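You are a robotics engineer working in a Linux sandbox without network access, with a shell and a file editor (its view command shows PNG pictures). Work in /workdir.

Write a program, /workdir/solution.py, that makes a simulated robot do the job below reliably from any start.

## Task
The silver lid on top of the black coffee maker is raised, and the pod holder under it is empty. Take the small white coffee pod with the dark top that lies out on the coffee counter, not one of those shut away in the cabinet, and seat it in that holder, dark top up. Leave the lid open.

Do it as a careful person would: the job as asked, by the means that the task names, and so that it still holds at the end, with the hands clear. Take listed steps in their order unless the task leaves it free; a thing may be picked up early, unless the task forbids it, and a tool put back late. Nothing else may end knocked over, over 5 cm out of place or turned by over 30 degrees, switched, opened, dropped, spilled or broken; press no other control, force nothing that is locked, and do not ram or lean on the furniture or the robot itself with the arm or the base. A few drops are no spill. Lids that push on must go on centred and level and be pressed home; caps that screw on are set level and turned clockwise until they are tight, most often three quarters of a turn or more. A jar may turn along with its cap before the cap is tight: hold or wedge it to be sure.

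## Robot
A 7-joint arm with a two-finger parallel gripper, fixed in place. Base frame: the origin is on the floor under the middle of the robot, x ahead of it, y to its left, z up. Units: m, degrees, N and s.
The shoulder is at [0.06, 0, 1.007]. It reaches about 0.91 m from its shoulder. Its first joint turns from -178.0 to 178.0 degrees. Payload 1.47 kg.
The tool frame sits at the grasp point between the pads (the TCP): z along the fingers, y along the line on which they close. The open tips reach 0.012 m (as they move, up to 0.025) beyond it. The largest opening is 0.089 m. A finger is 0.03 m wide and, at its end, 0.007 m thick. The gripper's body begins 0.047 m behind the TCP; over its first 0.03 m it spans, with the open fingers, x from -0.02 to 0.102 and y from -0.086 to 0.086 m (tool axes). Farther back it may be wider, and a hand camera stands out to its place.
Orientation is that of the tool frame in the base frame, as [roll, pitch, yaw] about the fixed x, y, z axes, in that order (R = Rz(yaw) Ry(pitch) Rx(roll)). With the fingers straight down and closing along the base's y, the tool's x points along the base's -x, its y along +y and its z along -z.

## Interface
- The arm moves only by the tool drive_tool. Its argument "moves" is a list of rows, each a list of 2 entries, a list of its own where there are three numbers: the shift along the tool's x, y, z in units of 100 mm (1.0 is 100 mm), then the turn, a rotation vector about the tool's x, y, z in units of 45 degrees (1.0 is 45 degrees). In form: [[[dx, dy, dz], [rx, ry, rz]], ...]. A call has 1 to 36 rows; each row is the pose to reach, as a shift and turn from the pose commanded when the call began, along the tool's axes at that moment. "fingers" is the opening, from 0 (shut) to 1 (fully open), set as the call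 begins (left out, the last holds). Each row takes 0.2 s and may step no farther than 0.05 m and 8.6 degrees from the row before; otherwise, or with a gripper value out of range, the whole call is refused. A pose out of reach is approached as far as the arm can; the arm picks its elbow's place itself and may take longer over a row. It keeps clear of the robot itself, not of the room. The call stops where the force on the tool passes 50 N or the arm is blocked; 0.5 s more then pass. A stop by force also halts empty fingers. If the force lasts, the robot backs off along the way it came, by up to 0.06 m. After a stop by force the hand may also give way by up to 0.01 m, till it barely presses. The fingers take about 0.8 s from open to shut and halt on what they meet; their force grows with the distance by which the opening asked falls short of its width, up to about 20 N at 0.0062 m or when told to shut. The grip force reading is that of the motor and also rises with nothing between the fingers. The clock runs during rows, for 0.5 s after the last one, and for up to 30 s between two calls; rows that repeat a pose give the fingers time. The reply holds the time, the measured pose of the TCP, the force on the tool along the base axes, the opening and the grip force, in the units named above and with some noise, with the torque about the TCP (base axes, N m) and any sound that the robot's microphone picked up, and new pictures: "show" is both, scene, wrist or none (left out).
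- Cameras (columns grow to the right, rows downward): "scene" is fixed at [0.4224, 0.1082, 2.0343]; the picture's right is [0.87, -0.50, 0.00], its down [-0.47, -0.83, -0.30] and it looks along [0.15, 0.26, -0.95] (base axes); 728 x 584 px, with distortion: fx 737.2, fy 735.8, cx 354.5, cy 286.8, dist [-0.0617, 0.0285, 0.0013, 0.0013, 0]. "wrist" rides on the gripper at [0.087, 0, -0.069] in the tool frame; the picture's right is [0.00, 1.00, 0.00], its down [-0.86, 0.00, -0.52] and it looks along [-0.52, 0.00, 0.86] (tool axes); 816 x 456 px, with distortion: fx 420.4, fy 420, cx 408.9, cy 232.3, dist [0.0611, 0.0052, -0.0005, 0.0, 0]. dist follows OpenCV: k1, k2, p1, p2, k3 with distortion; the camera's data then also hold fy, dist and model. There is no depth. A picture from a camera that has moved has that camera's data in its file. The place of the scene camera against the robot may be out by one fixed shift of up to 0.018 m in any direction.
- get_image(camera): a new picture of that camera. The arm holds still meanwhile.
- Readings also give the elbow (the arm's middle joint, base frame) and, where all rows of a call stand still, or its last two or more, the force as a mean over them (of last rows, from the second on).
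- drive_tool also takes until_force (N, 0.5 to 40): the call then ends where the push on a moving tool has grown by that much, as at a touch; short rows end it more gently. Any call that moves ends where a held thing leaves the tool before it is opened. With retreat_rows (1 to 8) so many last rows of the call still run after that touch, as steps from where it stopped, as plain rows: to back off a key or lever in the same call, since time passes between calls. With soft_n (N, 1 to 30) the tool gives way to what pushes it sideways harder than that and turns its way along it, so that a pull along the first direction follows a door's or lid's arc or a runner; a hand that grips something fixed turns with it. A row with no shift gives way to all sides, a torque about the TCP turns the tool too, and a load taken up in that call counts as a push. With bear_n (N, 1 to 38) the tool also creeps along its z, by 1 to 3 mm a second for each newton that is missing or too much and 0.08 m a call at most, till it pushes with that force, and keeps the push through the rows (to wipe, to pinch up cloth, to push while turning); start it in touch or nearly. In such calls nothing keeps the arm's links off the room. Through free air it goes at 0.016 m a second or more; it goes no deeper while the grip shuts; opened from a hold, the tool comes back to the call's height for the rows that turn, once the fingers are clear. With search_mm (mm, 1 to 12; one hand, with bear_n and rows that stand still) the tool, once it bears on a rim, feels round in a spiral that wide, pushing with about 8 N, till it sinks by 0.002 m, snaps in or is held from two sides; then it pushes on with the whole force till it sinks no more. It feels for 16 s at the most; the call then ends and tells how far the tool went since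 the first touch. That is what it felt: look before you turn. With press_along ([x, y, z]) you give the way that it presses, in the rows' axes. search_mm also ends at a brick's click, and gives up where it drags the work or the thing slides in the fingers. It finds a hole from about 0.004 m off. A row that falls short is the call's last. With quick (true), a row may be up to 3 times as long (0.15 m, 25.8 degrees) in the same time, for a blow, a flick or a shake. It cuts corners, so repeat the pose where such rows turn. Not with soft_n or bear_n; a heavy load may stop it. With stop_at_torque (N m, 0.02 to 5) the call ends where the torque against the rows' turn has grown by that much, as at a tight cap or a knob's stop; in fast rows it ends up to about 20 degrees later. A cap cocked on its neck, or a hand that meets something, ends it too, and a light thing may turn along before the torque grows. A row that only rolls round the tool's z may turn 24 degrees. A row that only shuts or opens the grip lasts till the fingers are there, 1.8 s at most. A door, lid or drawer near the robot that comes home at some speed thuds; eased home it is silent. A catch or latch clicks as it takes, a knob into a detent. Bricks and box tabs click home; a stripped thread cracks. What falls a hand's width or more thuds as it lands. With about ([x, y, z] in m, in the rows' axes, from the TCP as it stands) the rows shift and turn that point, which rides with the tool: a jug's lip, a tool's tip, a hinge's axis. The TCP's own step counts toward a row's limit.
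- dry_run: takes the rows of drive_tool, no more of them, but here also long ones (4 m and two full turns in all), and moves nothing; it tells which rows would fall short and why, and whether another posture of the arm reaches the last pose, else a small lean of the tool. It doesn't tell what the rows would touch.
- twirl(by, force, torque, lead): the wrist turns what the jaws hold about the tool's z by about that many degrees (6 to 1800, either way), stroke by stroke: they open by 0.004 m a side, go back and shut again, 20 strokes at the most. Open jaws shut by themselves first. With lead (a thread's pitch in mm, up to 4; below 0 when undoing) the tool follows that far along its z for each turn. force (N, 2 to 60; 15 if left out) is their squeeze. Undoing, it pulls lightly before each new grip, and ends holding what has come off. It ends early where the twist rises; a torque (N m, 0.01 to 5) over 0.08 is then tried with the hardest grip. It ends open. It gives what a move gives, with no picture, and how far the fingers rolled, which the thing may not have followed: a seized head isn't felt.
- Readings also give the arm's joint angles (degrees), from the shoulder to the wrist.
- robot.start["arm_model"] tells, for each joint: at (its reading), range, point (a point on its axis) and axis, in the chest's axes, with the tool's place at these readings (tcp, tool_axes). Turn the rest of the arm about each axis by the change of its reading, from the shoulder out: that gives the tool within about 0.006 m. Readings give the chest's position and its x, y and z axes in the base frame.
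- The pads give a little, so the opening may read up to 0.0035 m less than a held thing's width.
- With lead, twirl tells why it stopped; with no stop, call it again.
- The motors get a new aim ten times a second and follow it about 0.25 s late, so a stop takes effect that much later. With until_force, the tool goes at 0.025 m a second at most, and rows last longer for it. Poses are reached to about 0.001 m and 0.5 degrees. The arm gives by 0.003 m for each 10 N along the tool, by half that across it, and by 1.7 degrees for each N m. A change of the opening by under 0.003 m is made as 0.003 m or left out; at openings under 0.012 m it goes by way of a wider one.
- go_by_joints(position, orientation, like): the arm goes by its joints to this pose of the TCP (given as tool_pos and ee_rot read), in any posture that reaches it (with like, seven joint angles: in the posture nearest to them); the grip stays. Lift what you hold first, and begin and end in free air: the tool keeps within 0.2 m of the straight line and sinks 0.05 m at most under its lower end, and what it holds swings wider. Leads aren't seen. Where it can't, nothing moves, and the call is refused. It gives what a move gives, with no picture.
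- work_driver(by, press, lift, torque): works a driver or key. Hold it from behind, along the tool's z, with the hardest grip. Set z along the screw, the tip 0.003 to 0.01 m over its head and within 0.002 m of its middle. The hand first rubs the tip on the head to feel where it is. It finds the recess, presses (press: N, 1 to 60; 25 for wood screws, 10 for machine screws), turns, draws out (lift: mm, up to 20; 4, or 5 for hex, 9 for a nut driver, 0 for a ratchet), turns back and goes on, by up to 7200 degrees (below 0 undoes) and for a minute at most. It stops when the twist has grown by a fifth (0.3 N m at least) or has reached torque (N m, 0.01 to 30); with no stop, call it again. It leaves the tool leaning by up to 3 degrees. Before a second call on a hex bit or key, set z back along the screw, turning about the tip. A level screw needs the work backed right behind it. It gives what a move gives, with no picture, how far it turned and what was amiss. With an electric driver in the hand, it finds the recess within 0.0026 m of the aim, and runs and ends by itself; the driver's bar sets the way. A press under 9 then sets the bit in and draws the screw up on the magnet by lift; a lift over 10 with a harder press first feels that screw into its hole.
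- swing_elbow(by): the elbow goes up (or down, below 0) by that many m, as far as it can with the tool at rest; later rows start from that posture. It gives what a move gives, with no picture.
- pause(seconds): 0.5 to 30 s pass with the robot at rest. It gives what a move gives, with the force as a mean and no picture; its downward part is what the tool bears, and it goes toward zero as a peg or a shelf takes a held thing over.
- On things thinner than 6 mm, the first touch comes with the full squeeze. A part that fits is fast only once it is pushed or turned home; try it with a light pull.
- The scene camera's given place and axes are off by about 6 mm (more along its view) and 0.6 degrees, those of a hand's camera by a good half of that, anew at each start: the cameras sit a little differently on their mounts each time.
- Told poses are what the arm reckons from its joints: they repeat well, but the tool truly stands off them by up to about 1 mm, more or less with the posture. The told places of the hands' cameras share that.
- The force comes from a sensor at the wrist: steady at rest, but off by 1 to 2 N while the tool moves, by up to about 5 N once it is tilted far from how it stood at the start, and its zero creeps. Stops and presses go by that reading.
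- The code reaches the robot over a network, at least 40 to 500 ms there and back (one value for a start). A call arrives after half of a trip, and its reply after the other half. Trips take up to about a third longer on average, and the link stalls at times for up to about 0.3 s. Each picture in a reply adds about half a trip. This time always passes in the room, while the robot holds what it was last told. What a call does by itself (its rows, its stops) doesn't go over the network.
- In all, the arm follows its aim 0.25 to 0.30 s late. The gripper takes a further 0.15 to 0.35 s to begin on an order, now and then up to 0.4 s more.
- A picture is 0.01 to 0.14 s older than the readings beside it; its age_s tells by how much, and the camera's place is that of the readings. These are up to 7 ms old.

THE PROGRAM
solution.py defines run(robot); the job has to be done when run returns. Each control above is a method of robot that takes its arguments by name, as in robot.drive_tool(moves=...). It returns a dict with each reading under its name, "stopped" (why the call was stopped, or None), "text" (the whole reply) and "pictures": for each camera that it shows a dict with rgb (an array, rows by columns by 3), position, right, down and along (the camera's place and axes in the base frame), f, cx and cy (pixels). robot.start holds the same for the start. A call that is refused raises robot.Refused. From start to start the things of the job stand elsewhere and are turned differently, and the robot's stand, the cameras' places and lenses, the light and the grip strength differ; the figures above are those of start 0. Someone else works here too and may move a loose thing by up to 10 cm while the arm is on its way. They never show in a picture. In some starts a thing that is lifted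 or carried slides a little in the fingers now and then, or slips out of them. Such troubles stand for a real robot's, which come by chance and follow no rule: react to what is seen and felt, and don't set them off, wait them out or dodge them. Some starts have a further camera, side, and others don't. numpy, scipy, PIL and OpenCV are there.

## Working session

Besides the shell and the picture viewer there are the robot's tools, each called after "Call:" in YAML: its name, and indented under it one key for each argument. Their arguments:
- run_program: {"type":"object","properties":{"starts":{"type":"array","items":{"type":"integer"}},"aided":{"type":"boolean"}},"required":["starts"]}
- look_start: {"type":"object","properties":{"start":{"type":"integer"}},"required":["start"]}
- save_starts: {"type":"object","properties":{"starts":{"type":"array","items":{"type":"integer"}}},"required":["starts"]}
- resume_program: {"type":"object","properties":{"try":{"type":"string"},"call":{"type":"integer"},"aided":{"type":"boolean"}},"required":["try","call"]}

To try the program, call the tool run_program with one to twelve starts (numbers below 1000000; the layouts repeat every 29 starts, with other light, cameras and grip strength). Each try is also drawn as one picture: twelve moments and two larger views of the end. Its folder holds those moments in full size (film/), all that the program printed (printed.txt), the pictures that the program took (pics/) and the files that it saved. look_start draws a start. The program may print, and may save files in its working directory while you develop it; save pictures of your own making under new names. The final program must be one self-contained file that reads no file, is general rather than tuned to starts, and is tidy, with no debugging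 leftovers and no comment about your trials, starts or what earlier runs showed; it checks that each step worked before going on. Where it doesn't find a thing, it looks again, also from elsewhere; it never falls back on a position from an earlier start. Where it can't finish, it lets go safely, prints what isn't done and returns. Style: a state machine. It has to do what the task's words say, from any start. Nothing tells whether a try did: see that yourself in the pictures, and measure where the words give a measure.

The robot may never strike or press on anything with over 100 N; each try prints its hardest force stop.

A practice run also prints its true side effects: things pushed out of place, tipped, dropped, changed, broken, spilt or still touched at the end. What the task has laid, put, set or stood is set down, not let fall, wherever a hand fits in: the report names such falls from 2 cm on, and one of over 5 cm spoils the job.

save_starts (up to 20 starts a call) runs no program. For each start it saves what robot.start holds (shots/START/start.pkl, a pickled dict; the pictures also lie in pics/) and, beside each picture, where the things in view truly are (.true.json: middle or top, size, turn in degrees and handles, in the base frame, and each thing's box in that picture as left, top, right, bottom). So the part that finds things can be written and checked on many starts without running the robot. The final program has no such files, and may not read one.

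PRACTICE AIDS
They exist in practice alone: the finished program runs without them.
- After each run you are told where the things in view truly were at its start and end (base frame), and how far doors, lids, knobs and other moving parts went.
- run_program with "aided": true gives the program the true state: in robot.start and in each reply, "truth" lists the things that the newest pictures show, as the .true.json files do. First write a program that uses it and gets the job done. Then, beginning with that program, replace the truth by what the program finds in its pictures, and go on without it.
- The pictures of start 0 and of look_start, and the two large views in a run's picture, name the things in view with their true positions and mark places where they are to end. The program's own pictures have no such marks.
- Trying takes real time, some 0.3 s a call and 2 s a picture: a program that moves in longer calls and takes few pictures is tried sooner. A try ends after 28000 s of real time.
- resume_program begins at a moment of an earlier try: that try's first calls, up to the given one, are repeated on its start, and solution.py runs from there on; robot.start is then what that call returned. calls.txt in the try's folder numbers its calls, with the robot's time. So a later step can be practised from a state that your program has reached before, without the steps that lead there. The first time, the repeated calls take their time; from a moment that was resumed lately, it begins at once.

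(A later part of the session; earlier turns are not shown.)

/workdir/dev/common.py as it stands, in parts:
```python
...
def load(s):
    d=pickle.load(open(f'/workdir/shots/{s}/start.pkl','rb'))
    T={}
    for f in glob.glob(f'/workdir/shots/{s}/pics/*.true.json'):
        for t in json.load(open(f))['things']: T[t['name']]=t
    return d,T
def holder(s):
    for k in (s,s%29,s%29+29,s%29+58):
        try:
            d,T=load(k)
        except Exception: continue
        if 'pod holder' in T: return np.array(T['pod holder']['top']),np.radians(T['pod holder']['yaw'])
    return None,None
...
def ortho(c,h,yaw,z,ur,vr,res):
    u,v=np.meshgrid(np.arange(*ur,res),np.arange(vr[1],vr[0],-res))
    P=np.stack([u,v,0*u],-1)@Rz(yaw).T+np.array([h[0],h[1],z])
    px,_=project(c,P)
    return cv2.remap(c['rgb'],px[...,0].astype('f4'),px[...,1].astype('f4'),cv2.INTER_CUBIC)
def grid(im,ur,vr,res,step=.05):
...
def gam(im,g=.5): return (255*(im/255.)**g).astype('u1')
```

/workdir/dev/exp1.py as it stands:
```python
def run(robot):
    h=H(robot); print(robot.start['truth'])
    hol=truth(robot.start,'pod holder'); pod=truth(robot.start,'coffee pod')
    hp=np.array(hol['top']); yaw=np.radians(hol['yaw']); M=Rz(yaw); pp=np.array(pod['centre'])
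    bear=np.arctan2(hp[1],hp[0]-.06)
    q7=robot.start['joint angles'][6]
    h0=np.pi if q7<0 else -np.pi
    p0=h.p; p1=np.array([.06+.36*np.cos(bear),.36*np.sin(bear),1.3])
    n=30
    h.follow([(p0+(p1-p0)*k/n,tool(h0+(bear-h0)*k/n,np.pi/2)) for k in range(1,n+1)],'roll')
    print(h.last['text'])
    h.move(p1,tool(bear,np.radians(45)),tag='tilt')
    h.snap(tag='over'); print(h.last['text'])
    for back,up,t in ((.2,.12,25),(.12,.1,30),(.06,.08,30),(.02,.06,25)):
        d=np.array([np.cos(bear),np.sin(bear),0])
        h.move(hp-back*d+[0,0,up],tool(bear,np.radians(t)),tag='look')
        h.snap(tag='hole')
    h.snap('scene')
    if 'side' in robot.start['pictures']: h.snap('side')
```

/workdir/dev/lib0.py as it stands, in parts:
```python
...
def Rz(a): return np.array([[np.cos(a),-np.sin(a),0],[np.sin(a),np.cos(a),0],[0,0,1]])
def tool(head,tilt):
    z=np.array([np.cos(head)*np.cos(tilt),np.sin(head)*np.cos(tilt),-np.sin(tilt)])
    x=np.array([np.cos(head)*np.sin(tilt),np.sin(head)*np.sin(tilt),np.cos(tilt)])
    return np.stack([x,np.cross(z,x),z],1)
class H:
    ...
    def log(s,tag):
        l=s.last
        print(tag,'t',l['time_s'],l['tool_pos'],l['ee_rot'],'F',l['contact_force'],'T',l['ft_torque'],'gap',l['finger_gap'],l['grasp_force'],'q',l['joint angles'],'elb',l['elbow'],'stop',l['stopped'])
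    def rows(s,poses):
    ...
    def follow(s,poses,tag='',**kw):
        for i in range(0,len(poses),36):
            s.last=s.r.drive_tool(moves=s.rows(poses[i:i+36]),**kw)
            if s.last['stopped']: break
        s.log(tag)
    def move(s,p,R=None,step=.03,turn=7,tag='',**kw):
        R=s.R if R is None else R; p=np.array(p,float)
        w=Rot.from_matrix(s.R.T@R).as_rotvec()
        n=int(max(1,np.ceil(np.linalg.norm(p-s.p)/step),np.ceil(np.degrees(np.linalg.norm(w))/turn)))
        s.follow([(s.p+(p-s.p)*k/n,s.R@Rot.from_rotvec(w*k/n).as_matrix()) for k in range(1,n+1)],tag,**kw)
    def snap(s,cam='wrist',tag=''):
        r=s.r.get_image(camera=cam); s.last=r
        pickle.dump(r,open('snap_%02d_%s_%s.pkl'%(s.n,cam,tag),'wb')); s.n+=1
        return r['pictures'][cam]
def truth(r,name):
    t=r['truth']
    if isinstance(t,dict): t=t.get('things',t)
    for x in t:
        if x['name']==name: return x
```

Call:
run_program:
  starts: [0,1,2]
  aided: true

```text
start 0: the program crashed; ended at 9 s after 3 calls; force stops 0; side effects: none; picture: runs/003_start0/film.png
truly, at the start (base frame, m): coffee pod middle [0.472, 0.158, 0.926], turned -158.0 degrees; pod holder top [0.652, 0.365, 1.2], turned -45.0 degrees; toothpick jar middle [0.311, 0.269, 0.953], turned -45.0 degrees; oven light switch middle [0.436, -0.021, 0.828], slid to -0.0 (shut 0.0, open 0.014); front left burner knob middle [0.486, -0.073, 0.838], turned to 0.0 degrees (shut 0.0, open 200.0); front left burner grate middle [0.656, -0.006, 0.932], turned -45.0 degrees
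truly, at the end (base frame, m): coffee pod middle [0.472, 0.158, 0.926], turned -158.0 degrees; pod holder top [0.652, 0.365, 1.2], turned -45.0 degrees; coffee stop key middle [0.496, 0.411, 1.239], slid to -0.0 (shut 0.0, open 0.003); cup key middle [0.475, 0.432, 1.239], slid to -0.0 (shut 0.0, open 0.003); pot key middle [0.454, 0.454, 1.239], slid to -0.0 (shut 0.0, open 0.003); filter drawer middle [0.531, 0.457, 1.177], slid to 0.0 (shut 0.0, open 0.125); toothpick jar middle [0.311, 0.269, 0.953], turned -45.0 degrees; pod lid middle [0.691, 0.412, 1.323], turned to 85.0 degrees (shut 0.0, open 85.0); tall mug middle [0.226, 0.38, 0.974], turned -107.0 degrees; mug middle [0.341, 0.447, 0.961], turned -70.0 degrees; coffee carafe middle [0.538, 0.462, 1.011], turned 55.0 degrees
truly, parts that move: oven light switch slides from 0 (shut) to 14 (open) mm: -0 at the start, -0 to -0 on the way, -0 at the end; front left burner knob turns from 0 (shut) to 200 (open) degrees: 0 at the start, 0 to 0 on the way, 0 at the end; coffee stop key slides from 0 (shut) to 3 (open) mm: -0 at the start, -0 to -0 on the way, -0 at the end; cup key slides from 0 (shut) to 3 (open) mm: -0 at the start, -0 to -0 on the way, -0 at the end; pot key slides from 0 (shut) to 3 (open) mm: -0 at the start, -0 to -0 on the way, -0 at the end; filter drawer slides from 0 (shut) to 125 (open) mm: 0 at the start, 0 to 0 on the way, 0 at the end; pod lid turns from 0 (shut) to 85 (open) degrees: 85 at the start, 85 to 85 on the way, 85 at the end
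name': 'coffee pod', 'centre': [0.472, 0.158, 0.926], 'size': [0.048, 0.048, 0.033], 'yaw': -158.0, 'tilt': 0, 'foot_top_z': [0.91, 0.943]}, {'name': 'pod holder', 'top': [0.652, 0.365, 1.2], 'size': [0.052, 0.052], 'yaw': -45.0}, {'name': 'toothpick jar', 'centre': [0.311, 0.269, 0.953], 'size': [0.04, 0.04, 0.086], 'yaw': -45.0, 'tilt': 0, 'foot_top_z': [0.91, 0.996]}, {'name': 'oven light switch', 'centre': [0.436, -0.021, 0.828], 'handles': [[0.434, -0.023, 0.828]], 'moves': 'slides', 'axis': [0.0, 0.0, 1.0], 'now': -0.0, 'shut_open': [0.0, 0.014]}, {'name': 'front left burner knob', 'centre': [0.486, -0.073, 0.838], 'handles': [[0.479, -0.08, 0.838]], 'moves': 'turns', 'axis': [0.71, 0.71, 0.0], 'pivot': [0.492, -0.067, 0.838], 'now': 0.0, 'shut_open': [0.0, 200.0]}, {'name': 'front left burner grate', 'centre': [0.656, -0.006, 0.932], 'size': [0.216, 0.208, 0.035], 'yaw': -45.0, 'tilt': 0, 'foot_top_z': [0.915, 0.95]}]
roll t 6.7 [0.3662, 0.1889, 1.3006] [-179.9, 0.0, 31.6] F [-0.2, -0.1, 0.0] T [0.01, -0.03, 0.0] gap 0.0888 0.1 q [-20.5, -6.1, 45.2, 62.7, 5.2, 121.5, -4.4] elb [0.0779, 0.0329, 1.3021] stop None
time_s: 6.7
tool_pos: [0.3662, 0.1889, 1.3006]
ee_rot: [-179.9, 0.0, 31.6]
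contact_force: [-0.2, -0.1, 0.0]
ft_torque: [0.01, -0.03, 0.0]
finger_gap: 0.0888
grasp_force: 0.1
joint angles: [-20.5, -6.1, 45.2, 62.7, 5.2, 121.5, -4.4]
elbow: [0.0779, 0.0329, 1.3021]
joints allow a turn about the tool's z of: [220.0, -170.0]
chest position: [-0.0001, -0.0001, 1.007]
chest axes: [[1.0, 0.0, 0.0], [0.0, 1.0, 0.0], [0.0, 0.0, 1.0]]
tilt t 8.8 [0.3669, 0.189, 1.2996] [179.9, -45.1, 32.0] F [0.0, -0.6, 0.0] T [0.07, 0.01, 0.06] gap 0.0888 0.1 q [-12.5, -51.2, 17.8, 117.4, 35.0, 71.1, -26.9] elb [-0.1289, 0.0581, 1.23] stop None
taken
Traceback (most recent call last):
  File "solution.py", line 55, in run
    h.move(hp-back*d+[0,0,up],tool(bear,np.radians(t)),tag='look')
    ~~~~~~^^^^^^^^^^^^^^^^^^^^^^^^^^^^^^^^^^^^^^^^^^^^^^^^^^^^^^^^
  File "solution.py", line 28, in move
    w=Rot.from_matrix(s.R.T@R).as_rotvec()
                      ^^^
  File "solution.py", line 14, in R
    def R(s): return Rot.from_euler('xyz',s.last['ee_rot'],degrees=True).as_matrix()
                                          ~~~~~~^^^^^^^^^^
KeyError: 'ee_rot'

start 1: the program crashed; ended at 9 s after 3 calls; force stops 0; side effects: none; picture: runs/003_start1/film.png
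truly, at the start (base frame, m): coffee pod middle [0.17, 0.562, 0.926], turned -39.0 degrees; pod holder top [0.253, 0.819, 1.2], turned 0.0 degrees
truly, at the end (base frame, m): coffee pod middle [0.17, 0.562, 0.926], turned -39.0 degrees; pod holder top [0.253, 0.819, 1.2], turned 0.0 degrees; house rules magnet middle [-0.141, 0.55, 1.455], turned 90.0 degrees; toothpick jar middle [0.08, 0.51, 0.953], turned 0.0 degrees; coffee stop key middle [0.11, 0.742, 1.239], slid to -0.0 (shut 0.0, open 0.003); cup key middle [0.08, 0.742, 1.239], slid to -0.0 (shut 0.0, open 0.003); pot key middle [0.05, 0.742, 1.239], slid to -0.0 (shut 0.0, open 0.003); tall mug middle [-0.059, 0.529, 0.974], turned -62.0 degrees
truly, parts that move: coffee stop key slides from 0 (shut) to 3 (open) mm: -0 at the start, -0 to -0 on the way, -0 at the end; cup key slides from 0 (shut) to 3 (open) mm: -0 at the start, -0 to -0 on the way, -0 at the end; pot key slides from 0 (shut) to 3 (open) mm: -0 at the start, -0 to -0 on the way, -0 at the end
[{'name': 'coffee pod', 'centre': [0.17, 0.562, 0.926], 'size': [0.048, 0.048, 0.033], 'yaw': -39.0, 'tilt': 0, 'foot_top_z': [0.91, 0.943]}, {'name': 'pod holder', 'top': [0.253, 0.819, 1.2], 'size': [0.052, 0.052], 'yaw': 0.0}]
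roll t 6.7 [0.1429, 0.3499, 1.3005] [180.0, 0.0, 76.6] F [0.0, -0.1, 0.0] T [0.0, 0.0, 0.0] gap 0.0887 0.0 q [37.1, -5.1, 34.9, 62.8, 3.5, 121.4, -3.0] elb [0.055, 0.0341, 1.303] stop None
time_s: 6.7
tool_pos: [0.1429, 0.3499, 1.3005]
ee_rot: [180.0, 0.0, 76.6]
contact_force: [0.0, -0.1, 0.0]
ft_torque: [0.0, 0.0, 0.0]
finger_gap: 0.0887
grasp_force: 0.0
joint angles: [37.1, -5.1, 34.9, 62.8, 3.5, 121.4, -3.0]
elbow: [0.055, 0.0341, 1.303]
joints allow a turn about the tool's z of: [180.0, -170.0]
chest position: [0.0001, -0.0001, 1.0069]
chest axes: [[1.0, 0.0, 0.0], [0.0, 1.0, 0.0], [0.0, 0.0, 1.0]]
tilt t 8.7 [0.1429, 0.3508, 1.299] [180.0, -44.9, 77.0] F [0.2, 0.0, -0.4] T [0.01, 0.02, 0.01] gap 0.0887 0.1 q [40.4, -49.4, 15.3, 117.9, 29.0, 68.1, -22.5] elb [-0.0929, -0.1121, 1.236] stop None
taken
Traceback (most recent call last):
  File "solution.py", line 55, in run
    h.move(hp-back*d+[0,0,up],tool(bear,np.radians(t)),tag='look')
    ~~~~~~^^^^^^^^^^^^^^^^^^^^^^^^^^^^^^^^^^^^^^^^^^^^^^^^^^^^^^^^
  File "solution.py", line 28, in move
    w=Rot.from_matrix(s.R.T@R).as_rotvec()
                      ^^^
  File "solution.py", line 14, in R
    def R(s): return Rot.from_euler('xyz',s.last['ee_rot'],degrees=True).as_matrix()
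                                          ~~~~~~^^^^^^^^^^
KeyError: 'ee_rot'

start 2: the program crashed; ended at 9 s after 3 calls; force stops 0; side effects: none; picture: runs/003_start2/film.png
truly, at the start (base frame, m): coffee pod middle [0.474, 0.257, 0.926], turned -113.0 degrees; pod holder top [0.723, 0.365, 1.2], turned -45.0 degrees; toothpick jar middle [0.382, 0.269, 0.953], turned -45.0 degrees; oven light switch middle [0.507, -0.021, 0.828], slid to -0.0 (shut 0.0, open 0.014)
truly, at the end (base frame, m): coffee pod middle [0.474, 0.257, 0.926], turned -113.0 degrees; pod holder top [0.723, 0.365, 1.2], turned -45.0 degrees; coffee stop key middle [0.567, 0.411, 1.239], slid to -0.0 (shut 0.0, open 0.003); cup key middle [0.546, 0.432, 1.239], slid to -0.0 (shut 0.0, open 0.003); pot key middle [0.524, 0.454, 1.239], slid to -0.0 (shut 0.0, open 0.003); house rules magnet middle [0.254, 0.453, 1.455], turned 45.0 degrees; toothpick jar middle [0.382, 0.269, 0.953], turned -45.0 degrees; filter drawer middle [0.601, 0.457, 1.177], slid to 0.0 (shut 0.0, open 0.125); tall mug middle [0.296, 0.38, 0.974], turned -107.0 degrees; mug middle [0.412, 0.447, 0.961], turned -70.0 degrees
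truly, parts that move: oven light switch slides from 0 (shut) to 14 (open) mm: -0 at the start, -0 to -0 on the way, -0 at the end; coffee stop key slides from 0 (shut) to 3 (open) mm: -0 at the start, -0 to -0 on the way, -0 at the end; cup key slides from 0 (shut) to 3 (open) mm: -0 at the start, -0 to -0 on the way, -0 at the end; pot key slides from 0 (shut) to 3 (open) mm: -0 at the start, -0 to -0 on the way, -0 at the end; filter drawer slides from 0 (shut) to 125 (open) mm: 0 at the start, 0 to 0 on the way, 0 at the end
[{'name': 'coffee pod', 'centre': [0.474, 0.257, 0.926], 'size': [0.048, 0.048, 0.033], 'yaw': -113.0, 'tilt': 0, 'foot_top_z': [0.91, 0.943]}, {'name': 'pod holder', 'top': [0.723, 0.365, 1.2], 'size': [0.052, 0.052], 'yaw': -45.0}, {'name': 'toothpick jar', 'centre': [0.382, 0.269, 0.953], 'size': [0.04, 0.04, 0.086], 'yaw': -45.0, 'tilt': 0, 'foot_top_z': [0.91, 0.996]}, {'name': 'oven light switch', 'centre': [0.507, -0.021, 0.828], 'handles': [[0.505, -0.023, 0.828]], 'moves': 'slides', 'axis': [0.0, 0.0, 1.0], 'now': -0.0, 'shut_open': [0.0, 0.014]}]
roll t 6.7 [0.3757, 0.1739, 1.2999] [179.8, -0.2, 28.7] F [-0.1, -0.2, -0.1] T [0.02, -0.02, -0.01] gap 0.0888 0.1 q [-22.6, -6.5, 44.3, 63.2, 5.0, 121.1, -4.5] elb [0.0778, 0.0319, 1.3021] stop None
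time_s: 6.7
tool_pos: [0.3757, 0.1739, 1.2999]
ee_rot: [179.8, -0.2, 28.7]
contact_force: [-0.1, -0.2, -0.1]
ft_torque: [0.02, -0.02, -0.01]
finger_gap: 0.0888
grasp_force: 0.1
joint angles: [-22.6, -6.5, 44.3, 63.2, 5.0, 121.1, -4.5]
elbow: [0.0778, 0.0319, 1.3021]
joints allow a turn about the tool's z of: [220.0, -170.0]
chest position: [-0.0002, 0.0002, 1.007]
chest axes: [[1.0, 0.0, 0.0], [0.0, 1.0, 0.0], [0.0, 0.0, 1.0]]
tilt t 8.8 [0.3755, 0.1726, 1.2993] [-179.6, -44.7, 28.7] F [-1.3, -0.7, -0.1] T [0.07, -0.12, -0.01] gap 0.0888 0.2 q [-14.8, -50.8, 17.5, 117.2, 34.4, 71.4, -26.4] elb [-0.1249, 0.0649, 1.2309] stop None
taken
Traceback (most recent call last):
  File "solution.py", line 55, in run
    h.move(hp-back*d+[0,0,up],tool(bear,np.radians(t)),tag='look')
    ~~~~~~^^^^^^^^^^^^^^^^^^^^^^^^^^^^^^^^^^^^^^^^^^^^^^^^^^^^^^^^
  File "solution.py", line 28, in move
    w=Rot.from_matrix(s.R.T@R).as_rotvec()
                      ^^^
  File "solution.py", line 14, in R
    def R(s): return Rot.from_euler('xyz',s.last['ee_rot'],degrees=True).as_matrix()
                                          ~~~~~~^^^^^^^^^^
KeyError: 'ee_rot'
```

```bash
cd /workdir/dev; sed -i "s/r=s.r.get_image(camera=cam); s.last=r/r=s.r.get_image(camera=cam); r['reading']={k:v for k,v in s.last.items() if k!='pictures'}/; s/'stop',l\['stopped'\])/'stop',l['stopped'],file=open('log.txt','a'))/" lib0.py; sed -i "s/; print(robot.start\['truth'\])//; s/; print(h.last\['text'\])//; /^    print(h.last/d" exp1.py; cat lib0.py exp1.py > ../solution.py; ls ../runs/003_start0 ../runs/003_start0/*/; cat ../runs/003_start0/calls.txt | cut -c1-200
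```

```text
../runs/003_start0:
calls.txt
film
film.png
pics
printed.txt
snap_00_wrist_over.pkl
solution.py

../runs/003_start0/film/:
00_0s.png
01_0s.png
02_0s.png
03_7s.png
04_7s.png
05_7s.png
06_7s.png
07_7s.png
08_7s.png
09_9s.png
10_9s.png
11_9s.png

../runs/003_start0/pics/:
000_scene.json
000_scene.png
000_wrist.json
000_wrist.png
004_wrist.json
004_wrist.png
1 6.7 s drive_tool
2 8.8 s drive_tool
3 8.9 s get_image
```

Call:
run_program:
  starts: [0,1]
  aided: true

```text
start 0: the program ran to its end; ended at 17 s after 12 calls; force stops 0; side effects: brewer is still touched; picture: runs/004_start0/film.png
truly, at the start (base frame, m): coffee pod middle [0.472, 0.158, 0.926], turned -158.0 degrees; pod holder top [0.652, 0.365, 1.2], turned -45.0 degrees; toothpick jar middle [0.311, 0.269, 0.953], turned -45.0 degrees; oven light switch middle [0.436, -0.021, 0.828], slid to -0.0 (shut 0.0, open 0.014); front left burner knob middle [0.486, -0.073, 0.838], turned to 0.0 degrees (shut 0.0, open 200.0); front left burner grate middle [0.656, -0.006, 0.932], turned -45.0 degrees
truly, at the end (base frame, m): pod holder top [0.652, 0.365, 1.2], turned -45.0 degrees; pod lid middle [0.691, 0.412, 1.323], turned to 85.0 degrees (shut 0.0, open 85.0); coffee stop key middle [0.496, 0.411, 1.239], slid to -0.0 (shut 0.0, open 0.003); filter drawer middle [0.531, 0.457, 1.177], slid to 0.0 (shut 0.0, open 0.125); cup key middle [0.475, 0.432, 1.239], slid to -0.0 (shut 0.0, open 0.003); pot key middle [0.454, 0.454, 1.239], slid to -0.0 (shut 0.0, open 0.003); coffee maker middle [0.636, 0.46, 1.086], turned -45.0 degrees; water tank middle [0.77, 0.431, 1.102], turned -45.0 degrees; coffee carafe middle [0.538, 0.462, 1.011], turned 55.0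 degrees; coffee measure middle [0.499, 0.654, 1.136], turned -45.0 degrees; oven timer dial middle [0.93, 0.226, 1.113], turned to 0.0 degrees (shut 0.0, open 270.0); coffee maker plug middle [0.615, 0.7, 1.12], turned -45.0 degrees; coffee bag middle [0.426, 0.585, 1.0], turned -39.0 degrees; filter pack box middle [0.501, 0.651, 1.012], turned -45.0 degrees; back left burner grate middle [0.815, 0.153, 0.932], turned -45.0 degrees; mug middle [0.341, 0.447, 0.961], turned -70.0 degrees
truly, parts that move: oven light switch slides from 0 (shut) to 14 (open) mm: -0 at the start, -0 to -0 on the way, -0 at the end; front left burner knob turns from 0 (shut) to 200 (open) degrees: 0 at the start, 0 to 0 on the way, 0 at the end; coffee stop key slides from 0 (shut) to 3 (open) mm: -0 at the start, -0 to -0 on the way, -0 at the end; cup key slides from 0 (shut) to 3 (open) mm: -0 at the start, -0 to -0 on the way, -0 at the end; pot key slides from 0 (shut) to 3 (open) mm: -0 at the start, -0 to -0 on the way, -0 at the end; filter drawer slides from 0 (shut) to 125 (open) mm: 0 at the start, 0 to 0 on the way, 0 at the end; pod lid turns from 0 (shut) to 85 (open) degrees: 85 at the start, 85 to 85 on the way, 85 at the end; oven timer dial turns from 0 (shut) to 270 (open) degrees: 0 at the start, 0 to 0 on the way, 0 at the end

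start 1: the program ran to its end; ended at 17 s after 13 calls; force stops 0; side effects: brewer is still touched; picture: runs/004_start1/film.png
truly, at the start (base frame, m): coffee pod middle [0.17, 0.562, 0.926], turned -39.0 degrees; pod holder top [0.253, 0.819, 1.2], turned 0.0 degrees
truly, at the end (base frame, m): coffee pod middle [0.17, 0.562, 0.926], turned -39.0 degrees; pod holder top [0.253, 0.819, 1.2], turned 0.0 degrees; pod lid middle [0.247, 0.88, 1.323], turned to 85.0 degrees (shut 0.0, open 85.0); coffee stop key middle [0.11, 0.742, 1.239], slid to -0.0 (shut 0.0, open 0.003); filter drawer middle [0.102, 0.798, 1.177], slid to 0.0 (shut 0.0, open 0.125); cup key middle [0.08, 0.742, 1.239], slid to -0.0 (shut 0.0, open 0.003); pot key middle [0.05, 0.742, 1.239], slid to -0.0 (shut 0.0, open 0.003); coffee maker middle [0.174, 0.875, 1.086], turned 0.0 degrees; water tank middle [0.29, 0.949, 1.102], turned 0.0 degrees; coffee carafe middle [0.104, 0.807, 1.011], turned 100.0 degrees; oven timer dial middle [0.548, 0.918, 1.113], turned to 0.0 degrees (shut 0.0, open 270.0); basting spoon middle [0.165, 1.001, 1.624], turned 0.0 degrees; coffee bag middle [-0.062, 0.815, 1.0], turned 6.0 degrees; jar scraper middle [0.267, 0.985, 1.627], turned 0.0 degrees; back left burner grate middle [0.518, 0.785, 0.932], turned 0.0 degrees; mug middle [-0.025, 0.657, 0.961], turned -25.0 degrees
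truly, parts that move: coffee stop key slides from 0 (shut) to 3 (open) mm: -0 at the start, -0 to -0 on the way, -0 at the end; cup key slides from 0 (shut) to 3 (open) mm: -0 at the start, -0 to -0 on the way, -0 at the end; pot key slides from 0 (shut) to 3 (open) mm: -0 at the start, -0 to -0 on the way, -0 at the end; filter drawer slides from 0 (shut) to 125 (open) mm: 0 at the start, 0 to 0 on the way, 0 at the end; pod lid turns from 0 (shut) to 85 (open) degrees: 85 at the start, 85 to 85 on the way, 85 at the end; oven timer dial turns from 0 (shut) to 270 (open) degrees: 0 at the start, 0 to 0 on the way, 0 at the end
```

```bash
cd /workdir/dev; cat ../runs/004_start*/log.txt; cat >> common.py <<'EOF'
def snaps(run,pat='*'):
    out=[]
    for f in sorted(glob.glob(f'/workdir/runs/{run}/snap_{pat}.pkl')):
        r=pickle.load(open(f,'rb')); c=list(r['pictures'].values())[0]; c['reading']=r.get('reading'); c['truth']=r.get('truth'); c['file']=f; out.append(c)
    return out
def sheet(ims,n,name):
    h=max(i.shape[0] for i in ims); w=max(i.shape[1] for i in ims)
    ims=[cv2.copyMakeBorder(i if i.ndim==3 else np.dstack([i]*3),0,h-i.shape[0],0,w-i.shape[1],0) for i in ims]
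    while len(ims)%n: ims.append(ims[0]*0)
    cv2.imwrite('/workdir/pics/'+name+'.png',np.vstack([np.hstack(ims[i:i+n]) for i in range(0,len(ims),n)])[...,::-1])
EOF
python3 -c "
from common import *
a=snaps('004_start0','*wrist*');b=snaps('004_start1','*wrist*')
sheet([gam(c['rgb'],.6) for i in (0,1,2,4) for c in (a[i],b[i])],2,'t')
"
```

```text
roll t 6.7 [0.3658, 0.189, 1.3] [179.8, 0.0, 31.8] F [0.3, -0.2, -0.3] T [0.03, 0.03, 0.0] gap 0.0888 0.1 q [-20.1, -6.3, 44.9, 62.9, 5.0, 121.4, -4.6] elb [0.0769, 0.0329, 1.3021] stop None
tilt t 8.8 [0.367, 0.1895, 1.3004] [-179.5, -45.0, 31.4] F [0.0, -0.6, 0.1] T [0.06, 0.01, 0.06] gap 0.0888 0.1 q [-12.6, -50.9, 17.8, 117.1, 35.1, 71.4, -26.7] elb [-0.1279, 0.0581, 1.231] stop None
look t 10.7 [0.482, 0.259, 1.32] [179.7, -65.0, 31.8] F [0.0, -0.4, -0.1] T [0.04, -0.02, 0.05] gap 0.0888 0.0 q [-13.9, -37.9, 31.4, 118.7, 48.4, 34.5, -33.2] elb [-0.074, 0.061, 1.266] stop None
look t 12.3 [0.5501, 0.301, 1.3003] [-179.8, -60.0, 31.4] F [0.0, -0.6, -0.3] T [0.06, -0.03, 0.06] gap 0.0888 0.1 q [-24.5, -22.5, 45.8, 106.5, 37.0, 31.9, -24.5] elb [0.004, 0.0669, 1.2921] stop None
look t 14.7 [0.6002, 0.3351, 1.2792] [-179.9, -60.1, 31.5] F [0.0, -0.5, -0.1] T [0.05, 0.0, 0.05] gap 0.0888 0.1 q [-39.8, -9.5, 67.0, 100.0, 20.8, 24.3, -13.7] elb [0.0689, 0.055, 1.2989] stop None
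look t 16.1 [0.6346, 0.3548, 1.2612] [179.9, -64.8, 31.9] F [-0.6, -1.5, 2.4] T [0.13, 0.14, 0.14] gap 0.0888 0.1 q [-34.2, 8.7, 68.7, 98.5, -23.8, 14.1, 16.8] elb [0.1399, 0.005, 1.2938] stop None
roll t 6.7 [0.1428, 0.3501, 1.3005] [179.9, 0.1, 76.7] F [-0.2, 0.0, 0.1] T [0.0, -0.03, 0.0] gap 0.0887 0.0 q [37.1, -5.0, 35.0, 62.6, 3.3, 121.5, -2.9] elb [0.056, 0.0351, 1.303] stop None
tilt t 8.7 [0.143, 0.351, 1.2991] [-179.9, -45.1, 76.8] F [0.4, -0.1, -0.4] T [0.02, 0.04, 0.02] gap 0.0887 0.1 q [40.3, -49.5, 15.3, 118.1, 29.2, 67.9, -22.5] elb [-0.0939, -0.1121, 1.236] stop None
look t 11.6 [0.2071, 0.6237, 1.3208] [-179.8, -65.2, 76.3] F [0.7, 0.5, -1.0] T [0.05, 0.02, 0.04] gap 0.0887 0.0 q [24.4, -4.6, 50.5, 96.8, 8.7, 21.1, -5.6] elb [0.052, 0.041, 1.302] stop None
look t 13.8 [0.2253, 0.7019, 1.3001] [-180.0, -59.7, 76.8] F [0.3, 0.1, -0.9] T [0.07, 0.0, 0.02] gap 0.0887 0.1 q [39.8, 21.2, 48.6, 72.3, -29.0, 34.5, 15.5] elb [0.1411, 0.1191, 1.268] stop None
look t 15.3 [0.2388, 0.7608, 1.2804] [-179.9, -60.1, 76.9] F [0.4, 0.7, -1.2] T [0.05, 0.01, 0.02] gap 0.0887 0.1 q [54.0, 36.1, 42.2, 52.6, -36.9, 39.3, 15.4] elb [0.151, 0.1861, 1.2209] stop None
look t 16.4 [0.2499, 0.7985, 1.2618] [-179.7, -65.0, 76.2] F [1.8, -0.8, 1.3] T [0.05, 0.15, 0.09] gap 0.0887 0.0 q [59.8, 44.6, 38.2, 43.9, -40.7, 33.6, 16.2] elb [0.1501, 0.2202, 1.1861] stop None
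```

View /workdir/pics/t.png

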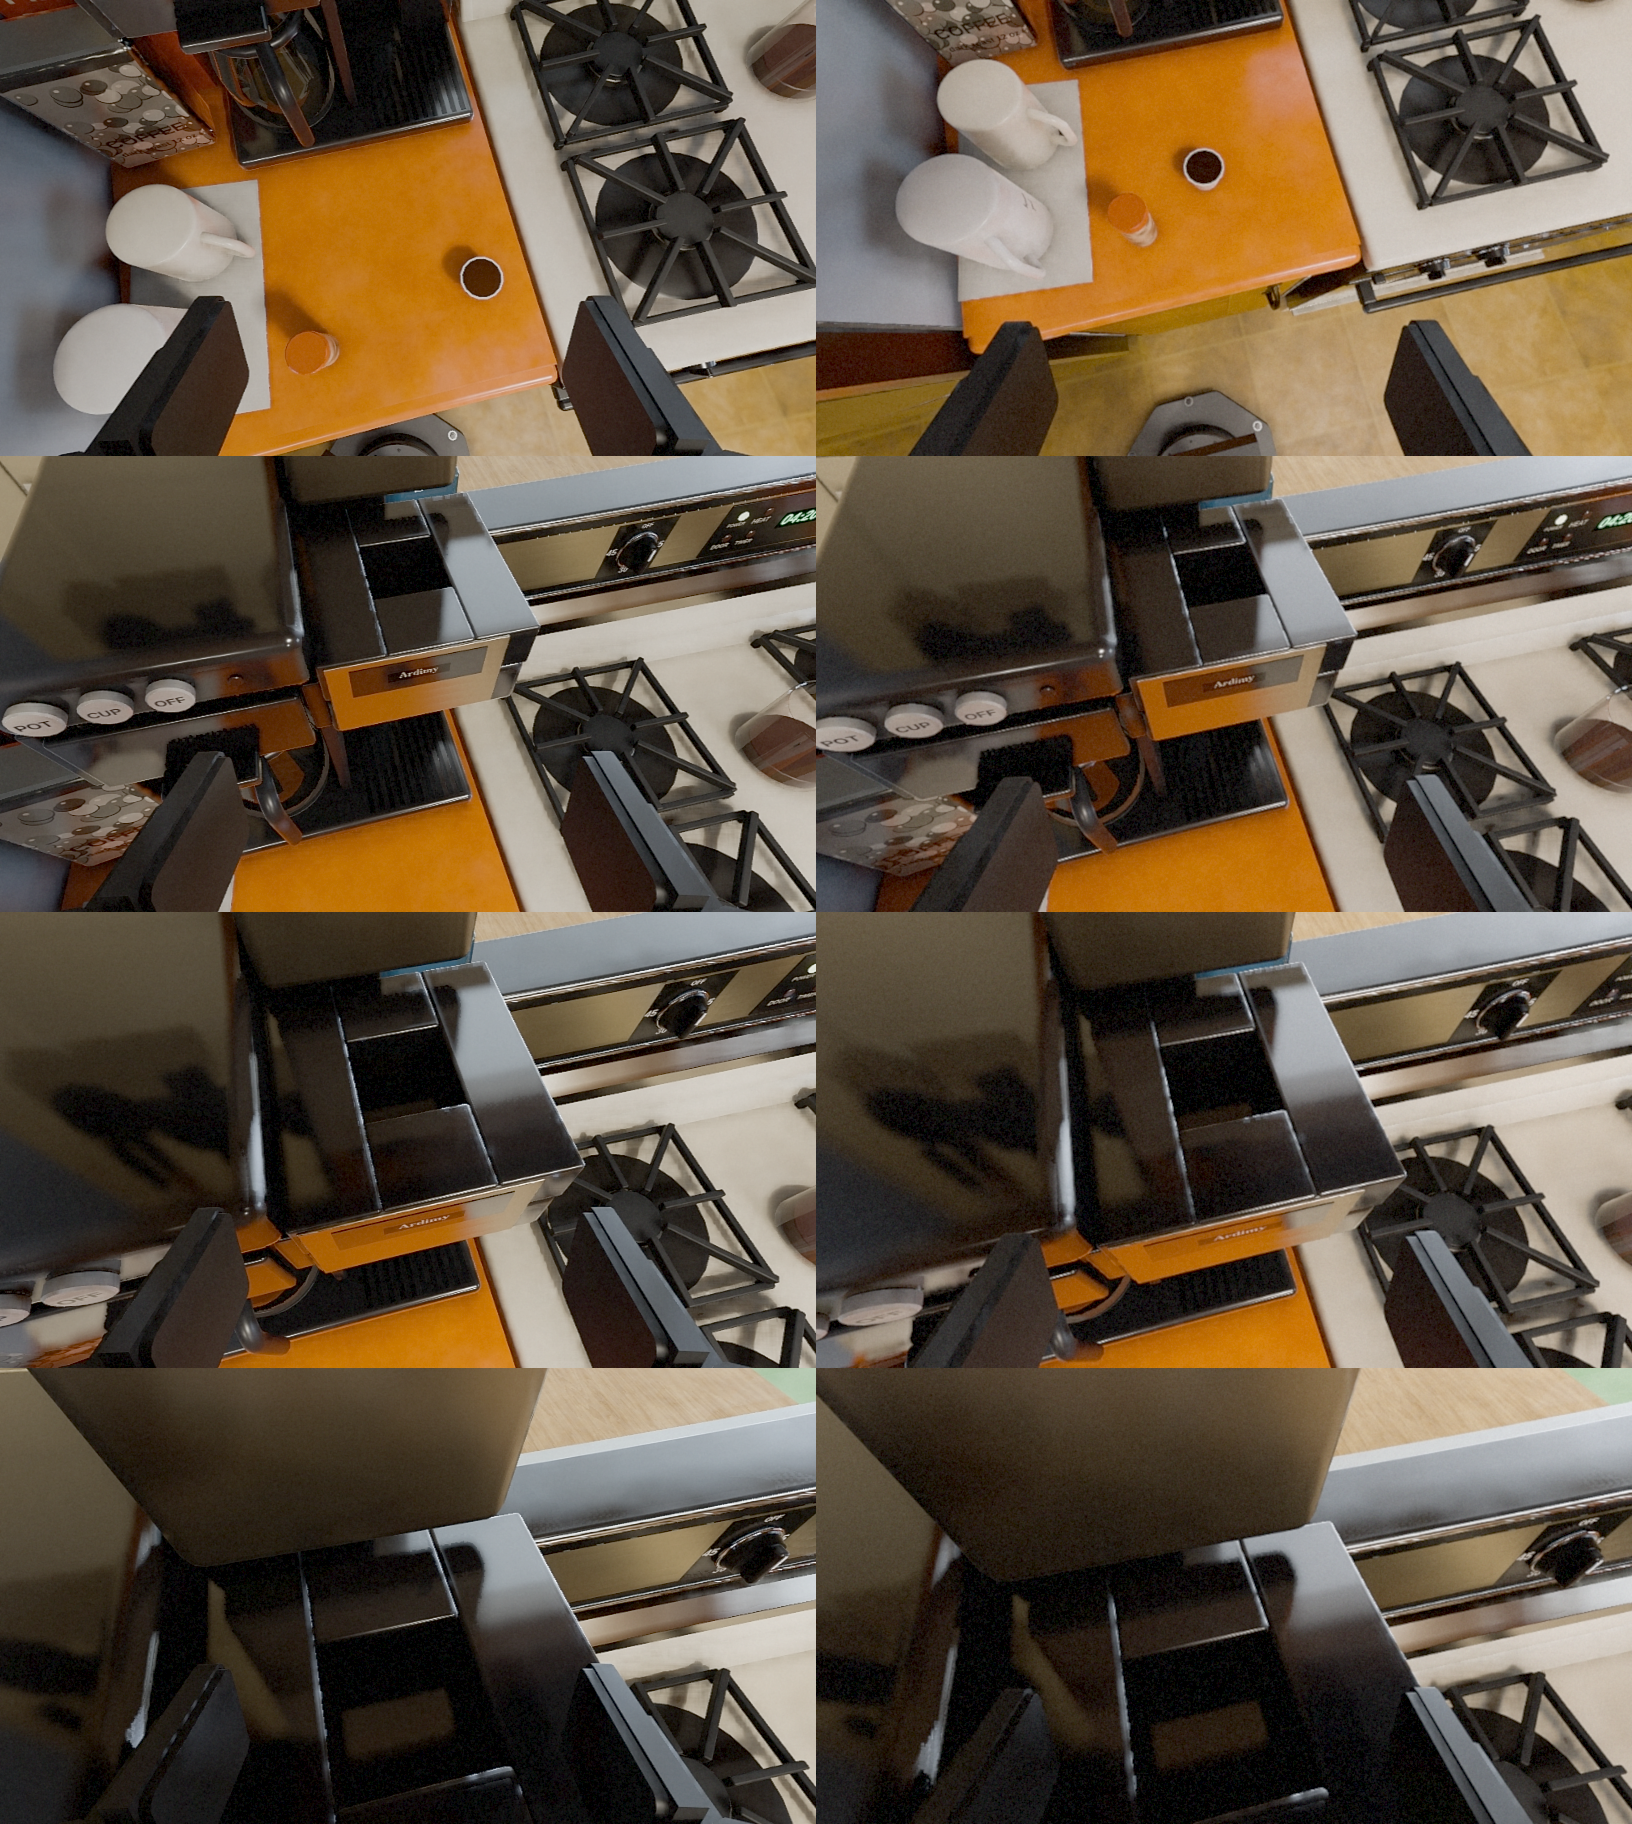

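```bash
cd /workdir/dev; python3 -c "
from common import *
seen={}
h,y=holder(1)
for c in snaps('004_start1'):
    for t in c['truth'] or []:
        seen[t['name']]=t
for k,t in seen.items():
    t=dict(t)
    for f in ('centre','top','pivot'):
        if f in t: t[f]=(np.array(t[f])-[h[0],h[1],0]).round(3).tolist()
    t.pop('handles',0); print(t)
ims=[]
for s in (0,1):
    h,y=holder(s); a=snaps('004_start%d'%s,'*wrist*')
    for c in a[1:4]:
        ur,vr=(-.11,.11),(-.11,.11); ims.append(grid(gam(ortho(c,h,y,1.2,ur,vr,.0004)),ur,vr,.0004,.025))
sheet(ims,3,'t')
"
```

```text
{'name': 'coffee pod', 'centre': [-0.083, -0.257, 0.926], 'size': [0.048, 0.048, 0.033], 'yaw': -39.0, 'tilt': 0, 'foot_top_z': [0.91, 0.943]}
{'name': 'pod holder', 'top': [0.0, 0.0, 1.2], 'size': [0.052, 0.052], 'yaw': 0.0}
{'name': 'house rules magnet', 'centre': [-0.394, -0.269, 1.455], 'size': [0.15, 0.115, 0.002], 'yaw': 90.0, 'tilt': 90, 'foot_top_z': [1.397, 1.512]}
{'name': 'toothpick jar', 'centre': [-0.173, -0.309, 0.953], 'size': [0.04, 0.04, 0.086], 'yaw': 0.0, 'tilt': 0, 'foot_top_z': [0.91, 0.996]}
{'name': 'coffee stop key', 'centre': [-0.143, -0.077, 1.239], 'moves': 'slides', 'axis': [0.0, 1.0, 0.0], 'now': -0.0, 'shut_open': [0.0, 0.003]}
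{'name': 'cup key', 'centre': [-0.173, -0.077, 1.239], 'moves': 'slides', 'axis': [0.0, 1.0, 0.0], 'now': -0.0, 'shut_open': [0.0, 0.003]}
{'name': 'pot key', 'centre': [-0.203, -0.077, 1.239], 'moves': 'slides', 'axis': [0.0, 1.0, 0.0], 'now': -0.0, 'shut_open': [0.0, 0.003]}
{'name': 'tall mug', 'centre': [-0.312, -0.29, 0.974], 'size': [0.129, 0.09, 0.125], 'yaw': -62.0, 'tilt': 180, 'foot_top_z': [0.912, 1.037]}
{'name': 'filter drawer', 'centre': [-0.151, -0.021, 1.177], 'moves': 'slides', 'axis': [0.0, -1.0, 0.0], 'now': 0.0, 'shut_open': [0.0, 0.125]}
{'name': 'pod lid', 'centre': [-0.006, 0.061, 1.323], 'moves': 'turns', 'axis': [-1.0, 0.0, 0.0], 'pivot': [-0.081, 0.067, 1.25], 'now': 85.0, 'shut_open': [0.0, 85.0]}
{'name': 'coffee maker', 'centre': [-0.079, 0.056, 1.086], 'size': [0.304, 0.26, 0.352], 'yaw': 0.0, 'tilt': 0, 'foot_top_z': [0.91, 1.262]}
{'name': 'coffee carafe', 'centre': [-0.149, -0.012, 1.011], 'size': [0.168, 0.119, 0.151], 'yaw': 100.0, 'tilt': 0, 'foot_top_z': [0.936, 1.087]}
{'name': 'water tank', 'centre': [0.037, 0.13, 1.102], 'size': [0.058, 0.105, 0.285], 'yaw': 0.0, 'tilt': 0, 'foot_top_z': [0.96, 1.245]}
{'name': 'mug', 'centre': [-0.278, -0.162, 0.961], 'size': [0.125, 0.086, 0.098], 'yaw': -25.0, 'tilt': 180, 'foot_top_z': [0.912, 1.01]}
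{'name': 'basting spoon', 'centre': [-0.088, 0.182, 1.624], 'size': [0.076, 0.018, 0.34], 'yaw': 0.0, 'tilt': 0, 'foot_top_z': [1.454, 1.794]}
{'name': 'oven timer dial', 'centre': [0.295, 0.099, 1.113], 'moves': 'turns', 'axis': [0.0, 1.0, 0.0], 'pivot': [0.295, 0.107, 1.113], 'now': 0.0, 'shut_open': [0.0, 270.0]}
{'name': 'coffee bag', 'centre': [-0.315, -0.004, 1.0], 'size': [0.125, 0.06, 0.18], 'yaw': 6.0, 'tilt': 0, 'foot_top_z': [0.91, 1.09]}
{'name': 'jar scraper', 'centre': [0.014, 0.166, 1.627], 'size': [0.048, 0.018, 0.335], 'yaw': 0.0, 'tilt': 0, 'foot_top_z': [1.46, 1.794]}
{'name': 'wide turner', 'centre': [-0.195, 0.161, 1.629], 'size': [0.1, 0.018, 0.33], 'yaw': 0.0, 'tilt': 0, 'foot_top_z': [1.465, 1.794]}
{'name': 'back left burner grate', 'centre': [0.265, -0.034, 0.932], 'size': [0.216, 0.208, 0.035], 'yaw': 0.0, 'tilt': 0, 'foot_top_z': [0.915, 0.95]}
```

View /workdir/pics/t.png

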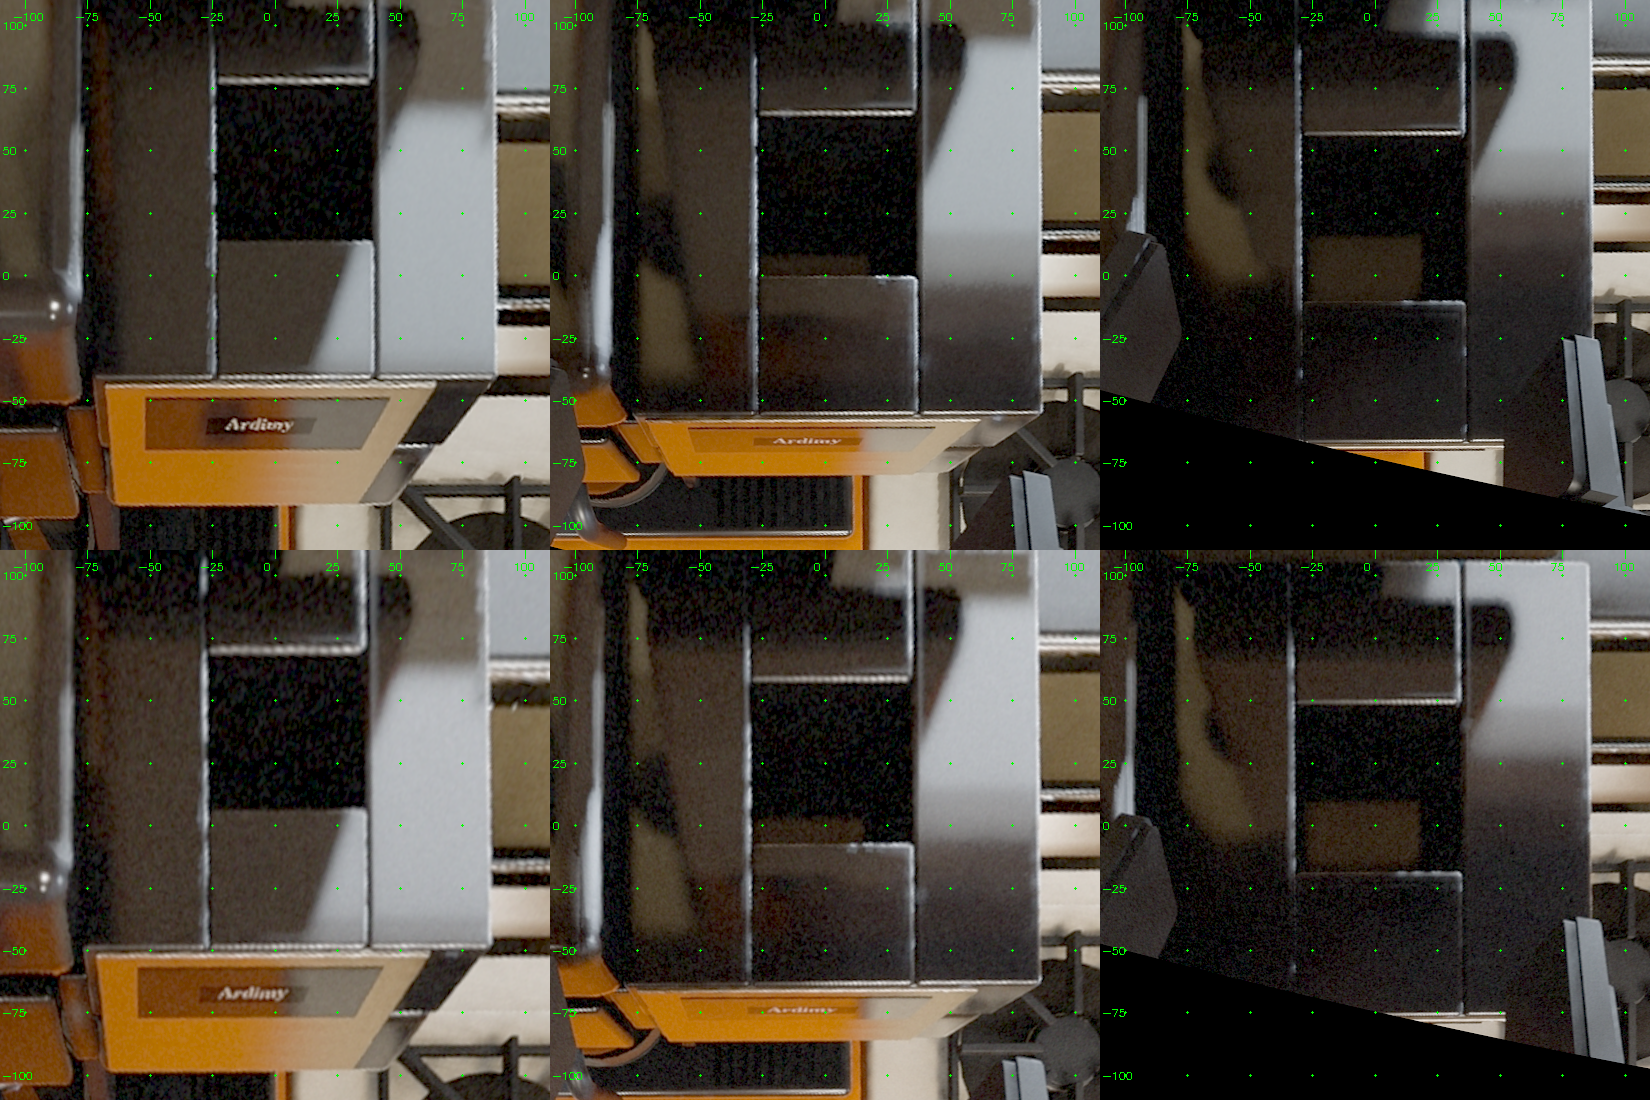

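```bash
cd /workdir/dev; cat > exp2.py <<'EOF'
def L(*a): print(*a,file=open('log.txt','a'))
def run(robot):
    h=H(robot)
    hol=truth(robot.start,'pod holder'); pod=truth(robot.start,'coffee pod')
    hp=np.array(hol['top']); yaw=np.radians(hol['yaw']); M=Rz(yaw); pp=np.array(pod['centre'])
    W=lambda u,v,z: M@np.array([u,v,0])+np.array([hp[0],hp[1],z])
    bear=np.arctan2(hp[1],hp[0]-.06); fwd=yaw+np.pi/2
    q7=robot.start['joint angles'][6]
    h0=np.pi if q7<0 else -np.pi
    p0=h.p; p1=np.array([.06+.42*np.cos(bear),.42*np.sin(bear),1.3])
    n=30
    h.follow([(p0+(p1-p0)*k/n,tool(h0+(bear-h0)*k/n,np.pi/2)) for k in range(1,n+1)],'roll')
    h.move(p1,tool(bear,np.radians(45)),tag='tilt')
    up=np.array([0,0,1.])
    for t in (45,30,20):
        R=tool(fwd,np.radians(t))
        h.move(W(.02,-.16,1.02),R,tag='pre',fingers=.048/.089)
        h.move(W(.02,-.16,.95),R,tag='pre')
        h.move(W(.02,-.16,.92),R,step=.002,until_force=3,tag='touch counter %d'%t)
        h.move(h.p+.03*up,R,tag='up')
    h.snap('scene',tag='low')
    if 'side' in robot.start['pictures']: h.snap('side',tag='low')
    h.move(W(.0,-.2,1.1),tool(fwd,np.radians(25)),tag='up')
    h.move(W(.0,-.2,1.3),tool(fwd,np.radians(25)),tag='up')
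    R=tool(fwd,np.radians(25))
    h.move(W(.02,-.06,1.3),R,tag='deck')
    h.move(W(.02,-.06,1.275),R,tag='deck')
    h.move(W(.02,-.06,1.24),R,step=.002,until_force=3,tag='touch deck 25')
    h.move(W(.0,-.2,1.3),R,tag='up',fingers=1)
    t=np.radians(25); head=fwd+np.radians(15); R=tool(head,t); d=np.array([np.cos(head),np.sin(head),0])
    c=np.array([-.015+.009,0,.0229-.009])
    rim=np.array([pp[0],pp[1],.943]); g=rim-R@c
    h.move(g+.12*up-.03*d,R,tag='above'); h.snap(tag='above')
    L(truth(h.last,'coffee pod'))
    h.move(g+.04*up,R,tag='above'); h.snap(tag='near')
    h.move(g,R,step=.01,tag='at'); h.move(g,R,tag='at'); h.snap(tag='at')
    for w in (.052,.048,.044):
        h.follow([(g,R)]*4,fingers=w/.089,tag='close %g'%w)
    h.snap(tag='grip')
    h.move(g+.03*up,R,step=.01,tag='lift'); h.snap(tag='lift')
    R=tool(fwd,t); g2=W(0,0,0)-R@c
    h.move(W(0,-.2,1.15),R,tag='lift')
    h.move(W(0,-.17,1.32),R,tag='lift'); h.snap(tag='front')
    h.move(g2+1.29*up,R,tag='over'); h.move(g2+1.28*up,R,tag='over'); h.snap(tag='over'); h.snap('scene',tag='over')
    h.move(g2+1.24*up,R,step=.002,until_force=3,tag='insert'); h.snap(tag='in'); h.snap('scene',tag='in')
    h.follow([(h.p,R)]*4,fingers=.058/.089,tag='open'); h.snap(tag='open')
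    h.move(h.p+.05*up,R,step=.01,tag='up')
    h.move(W(0,-.08,1.32),R,tag='back',fingers=1); h.snap(tag='done')
EOF
cat lib0.py exp2.py > ../solution.py
```

```text
(no output)
```

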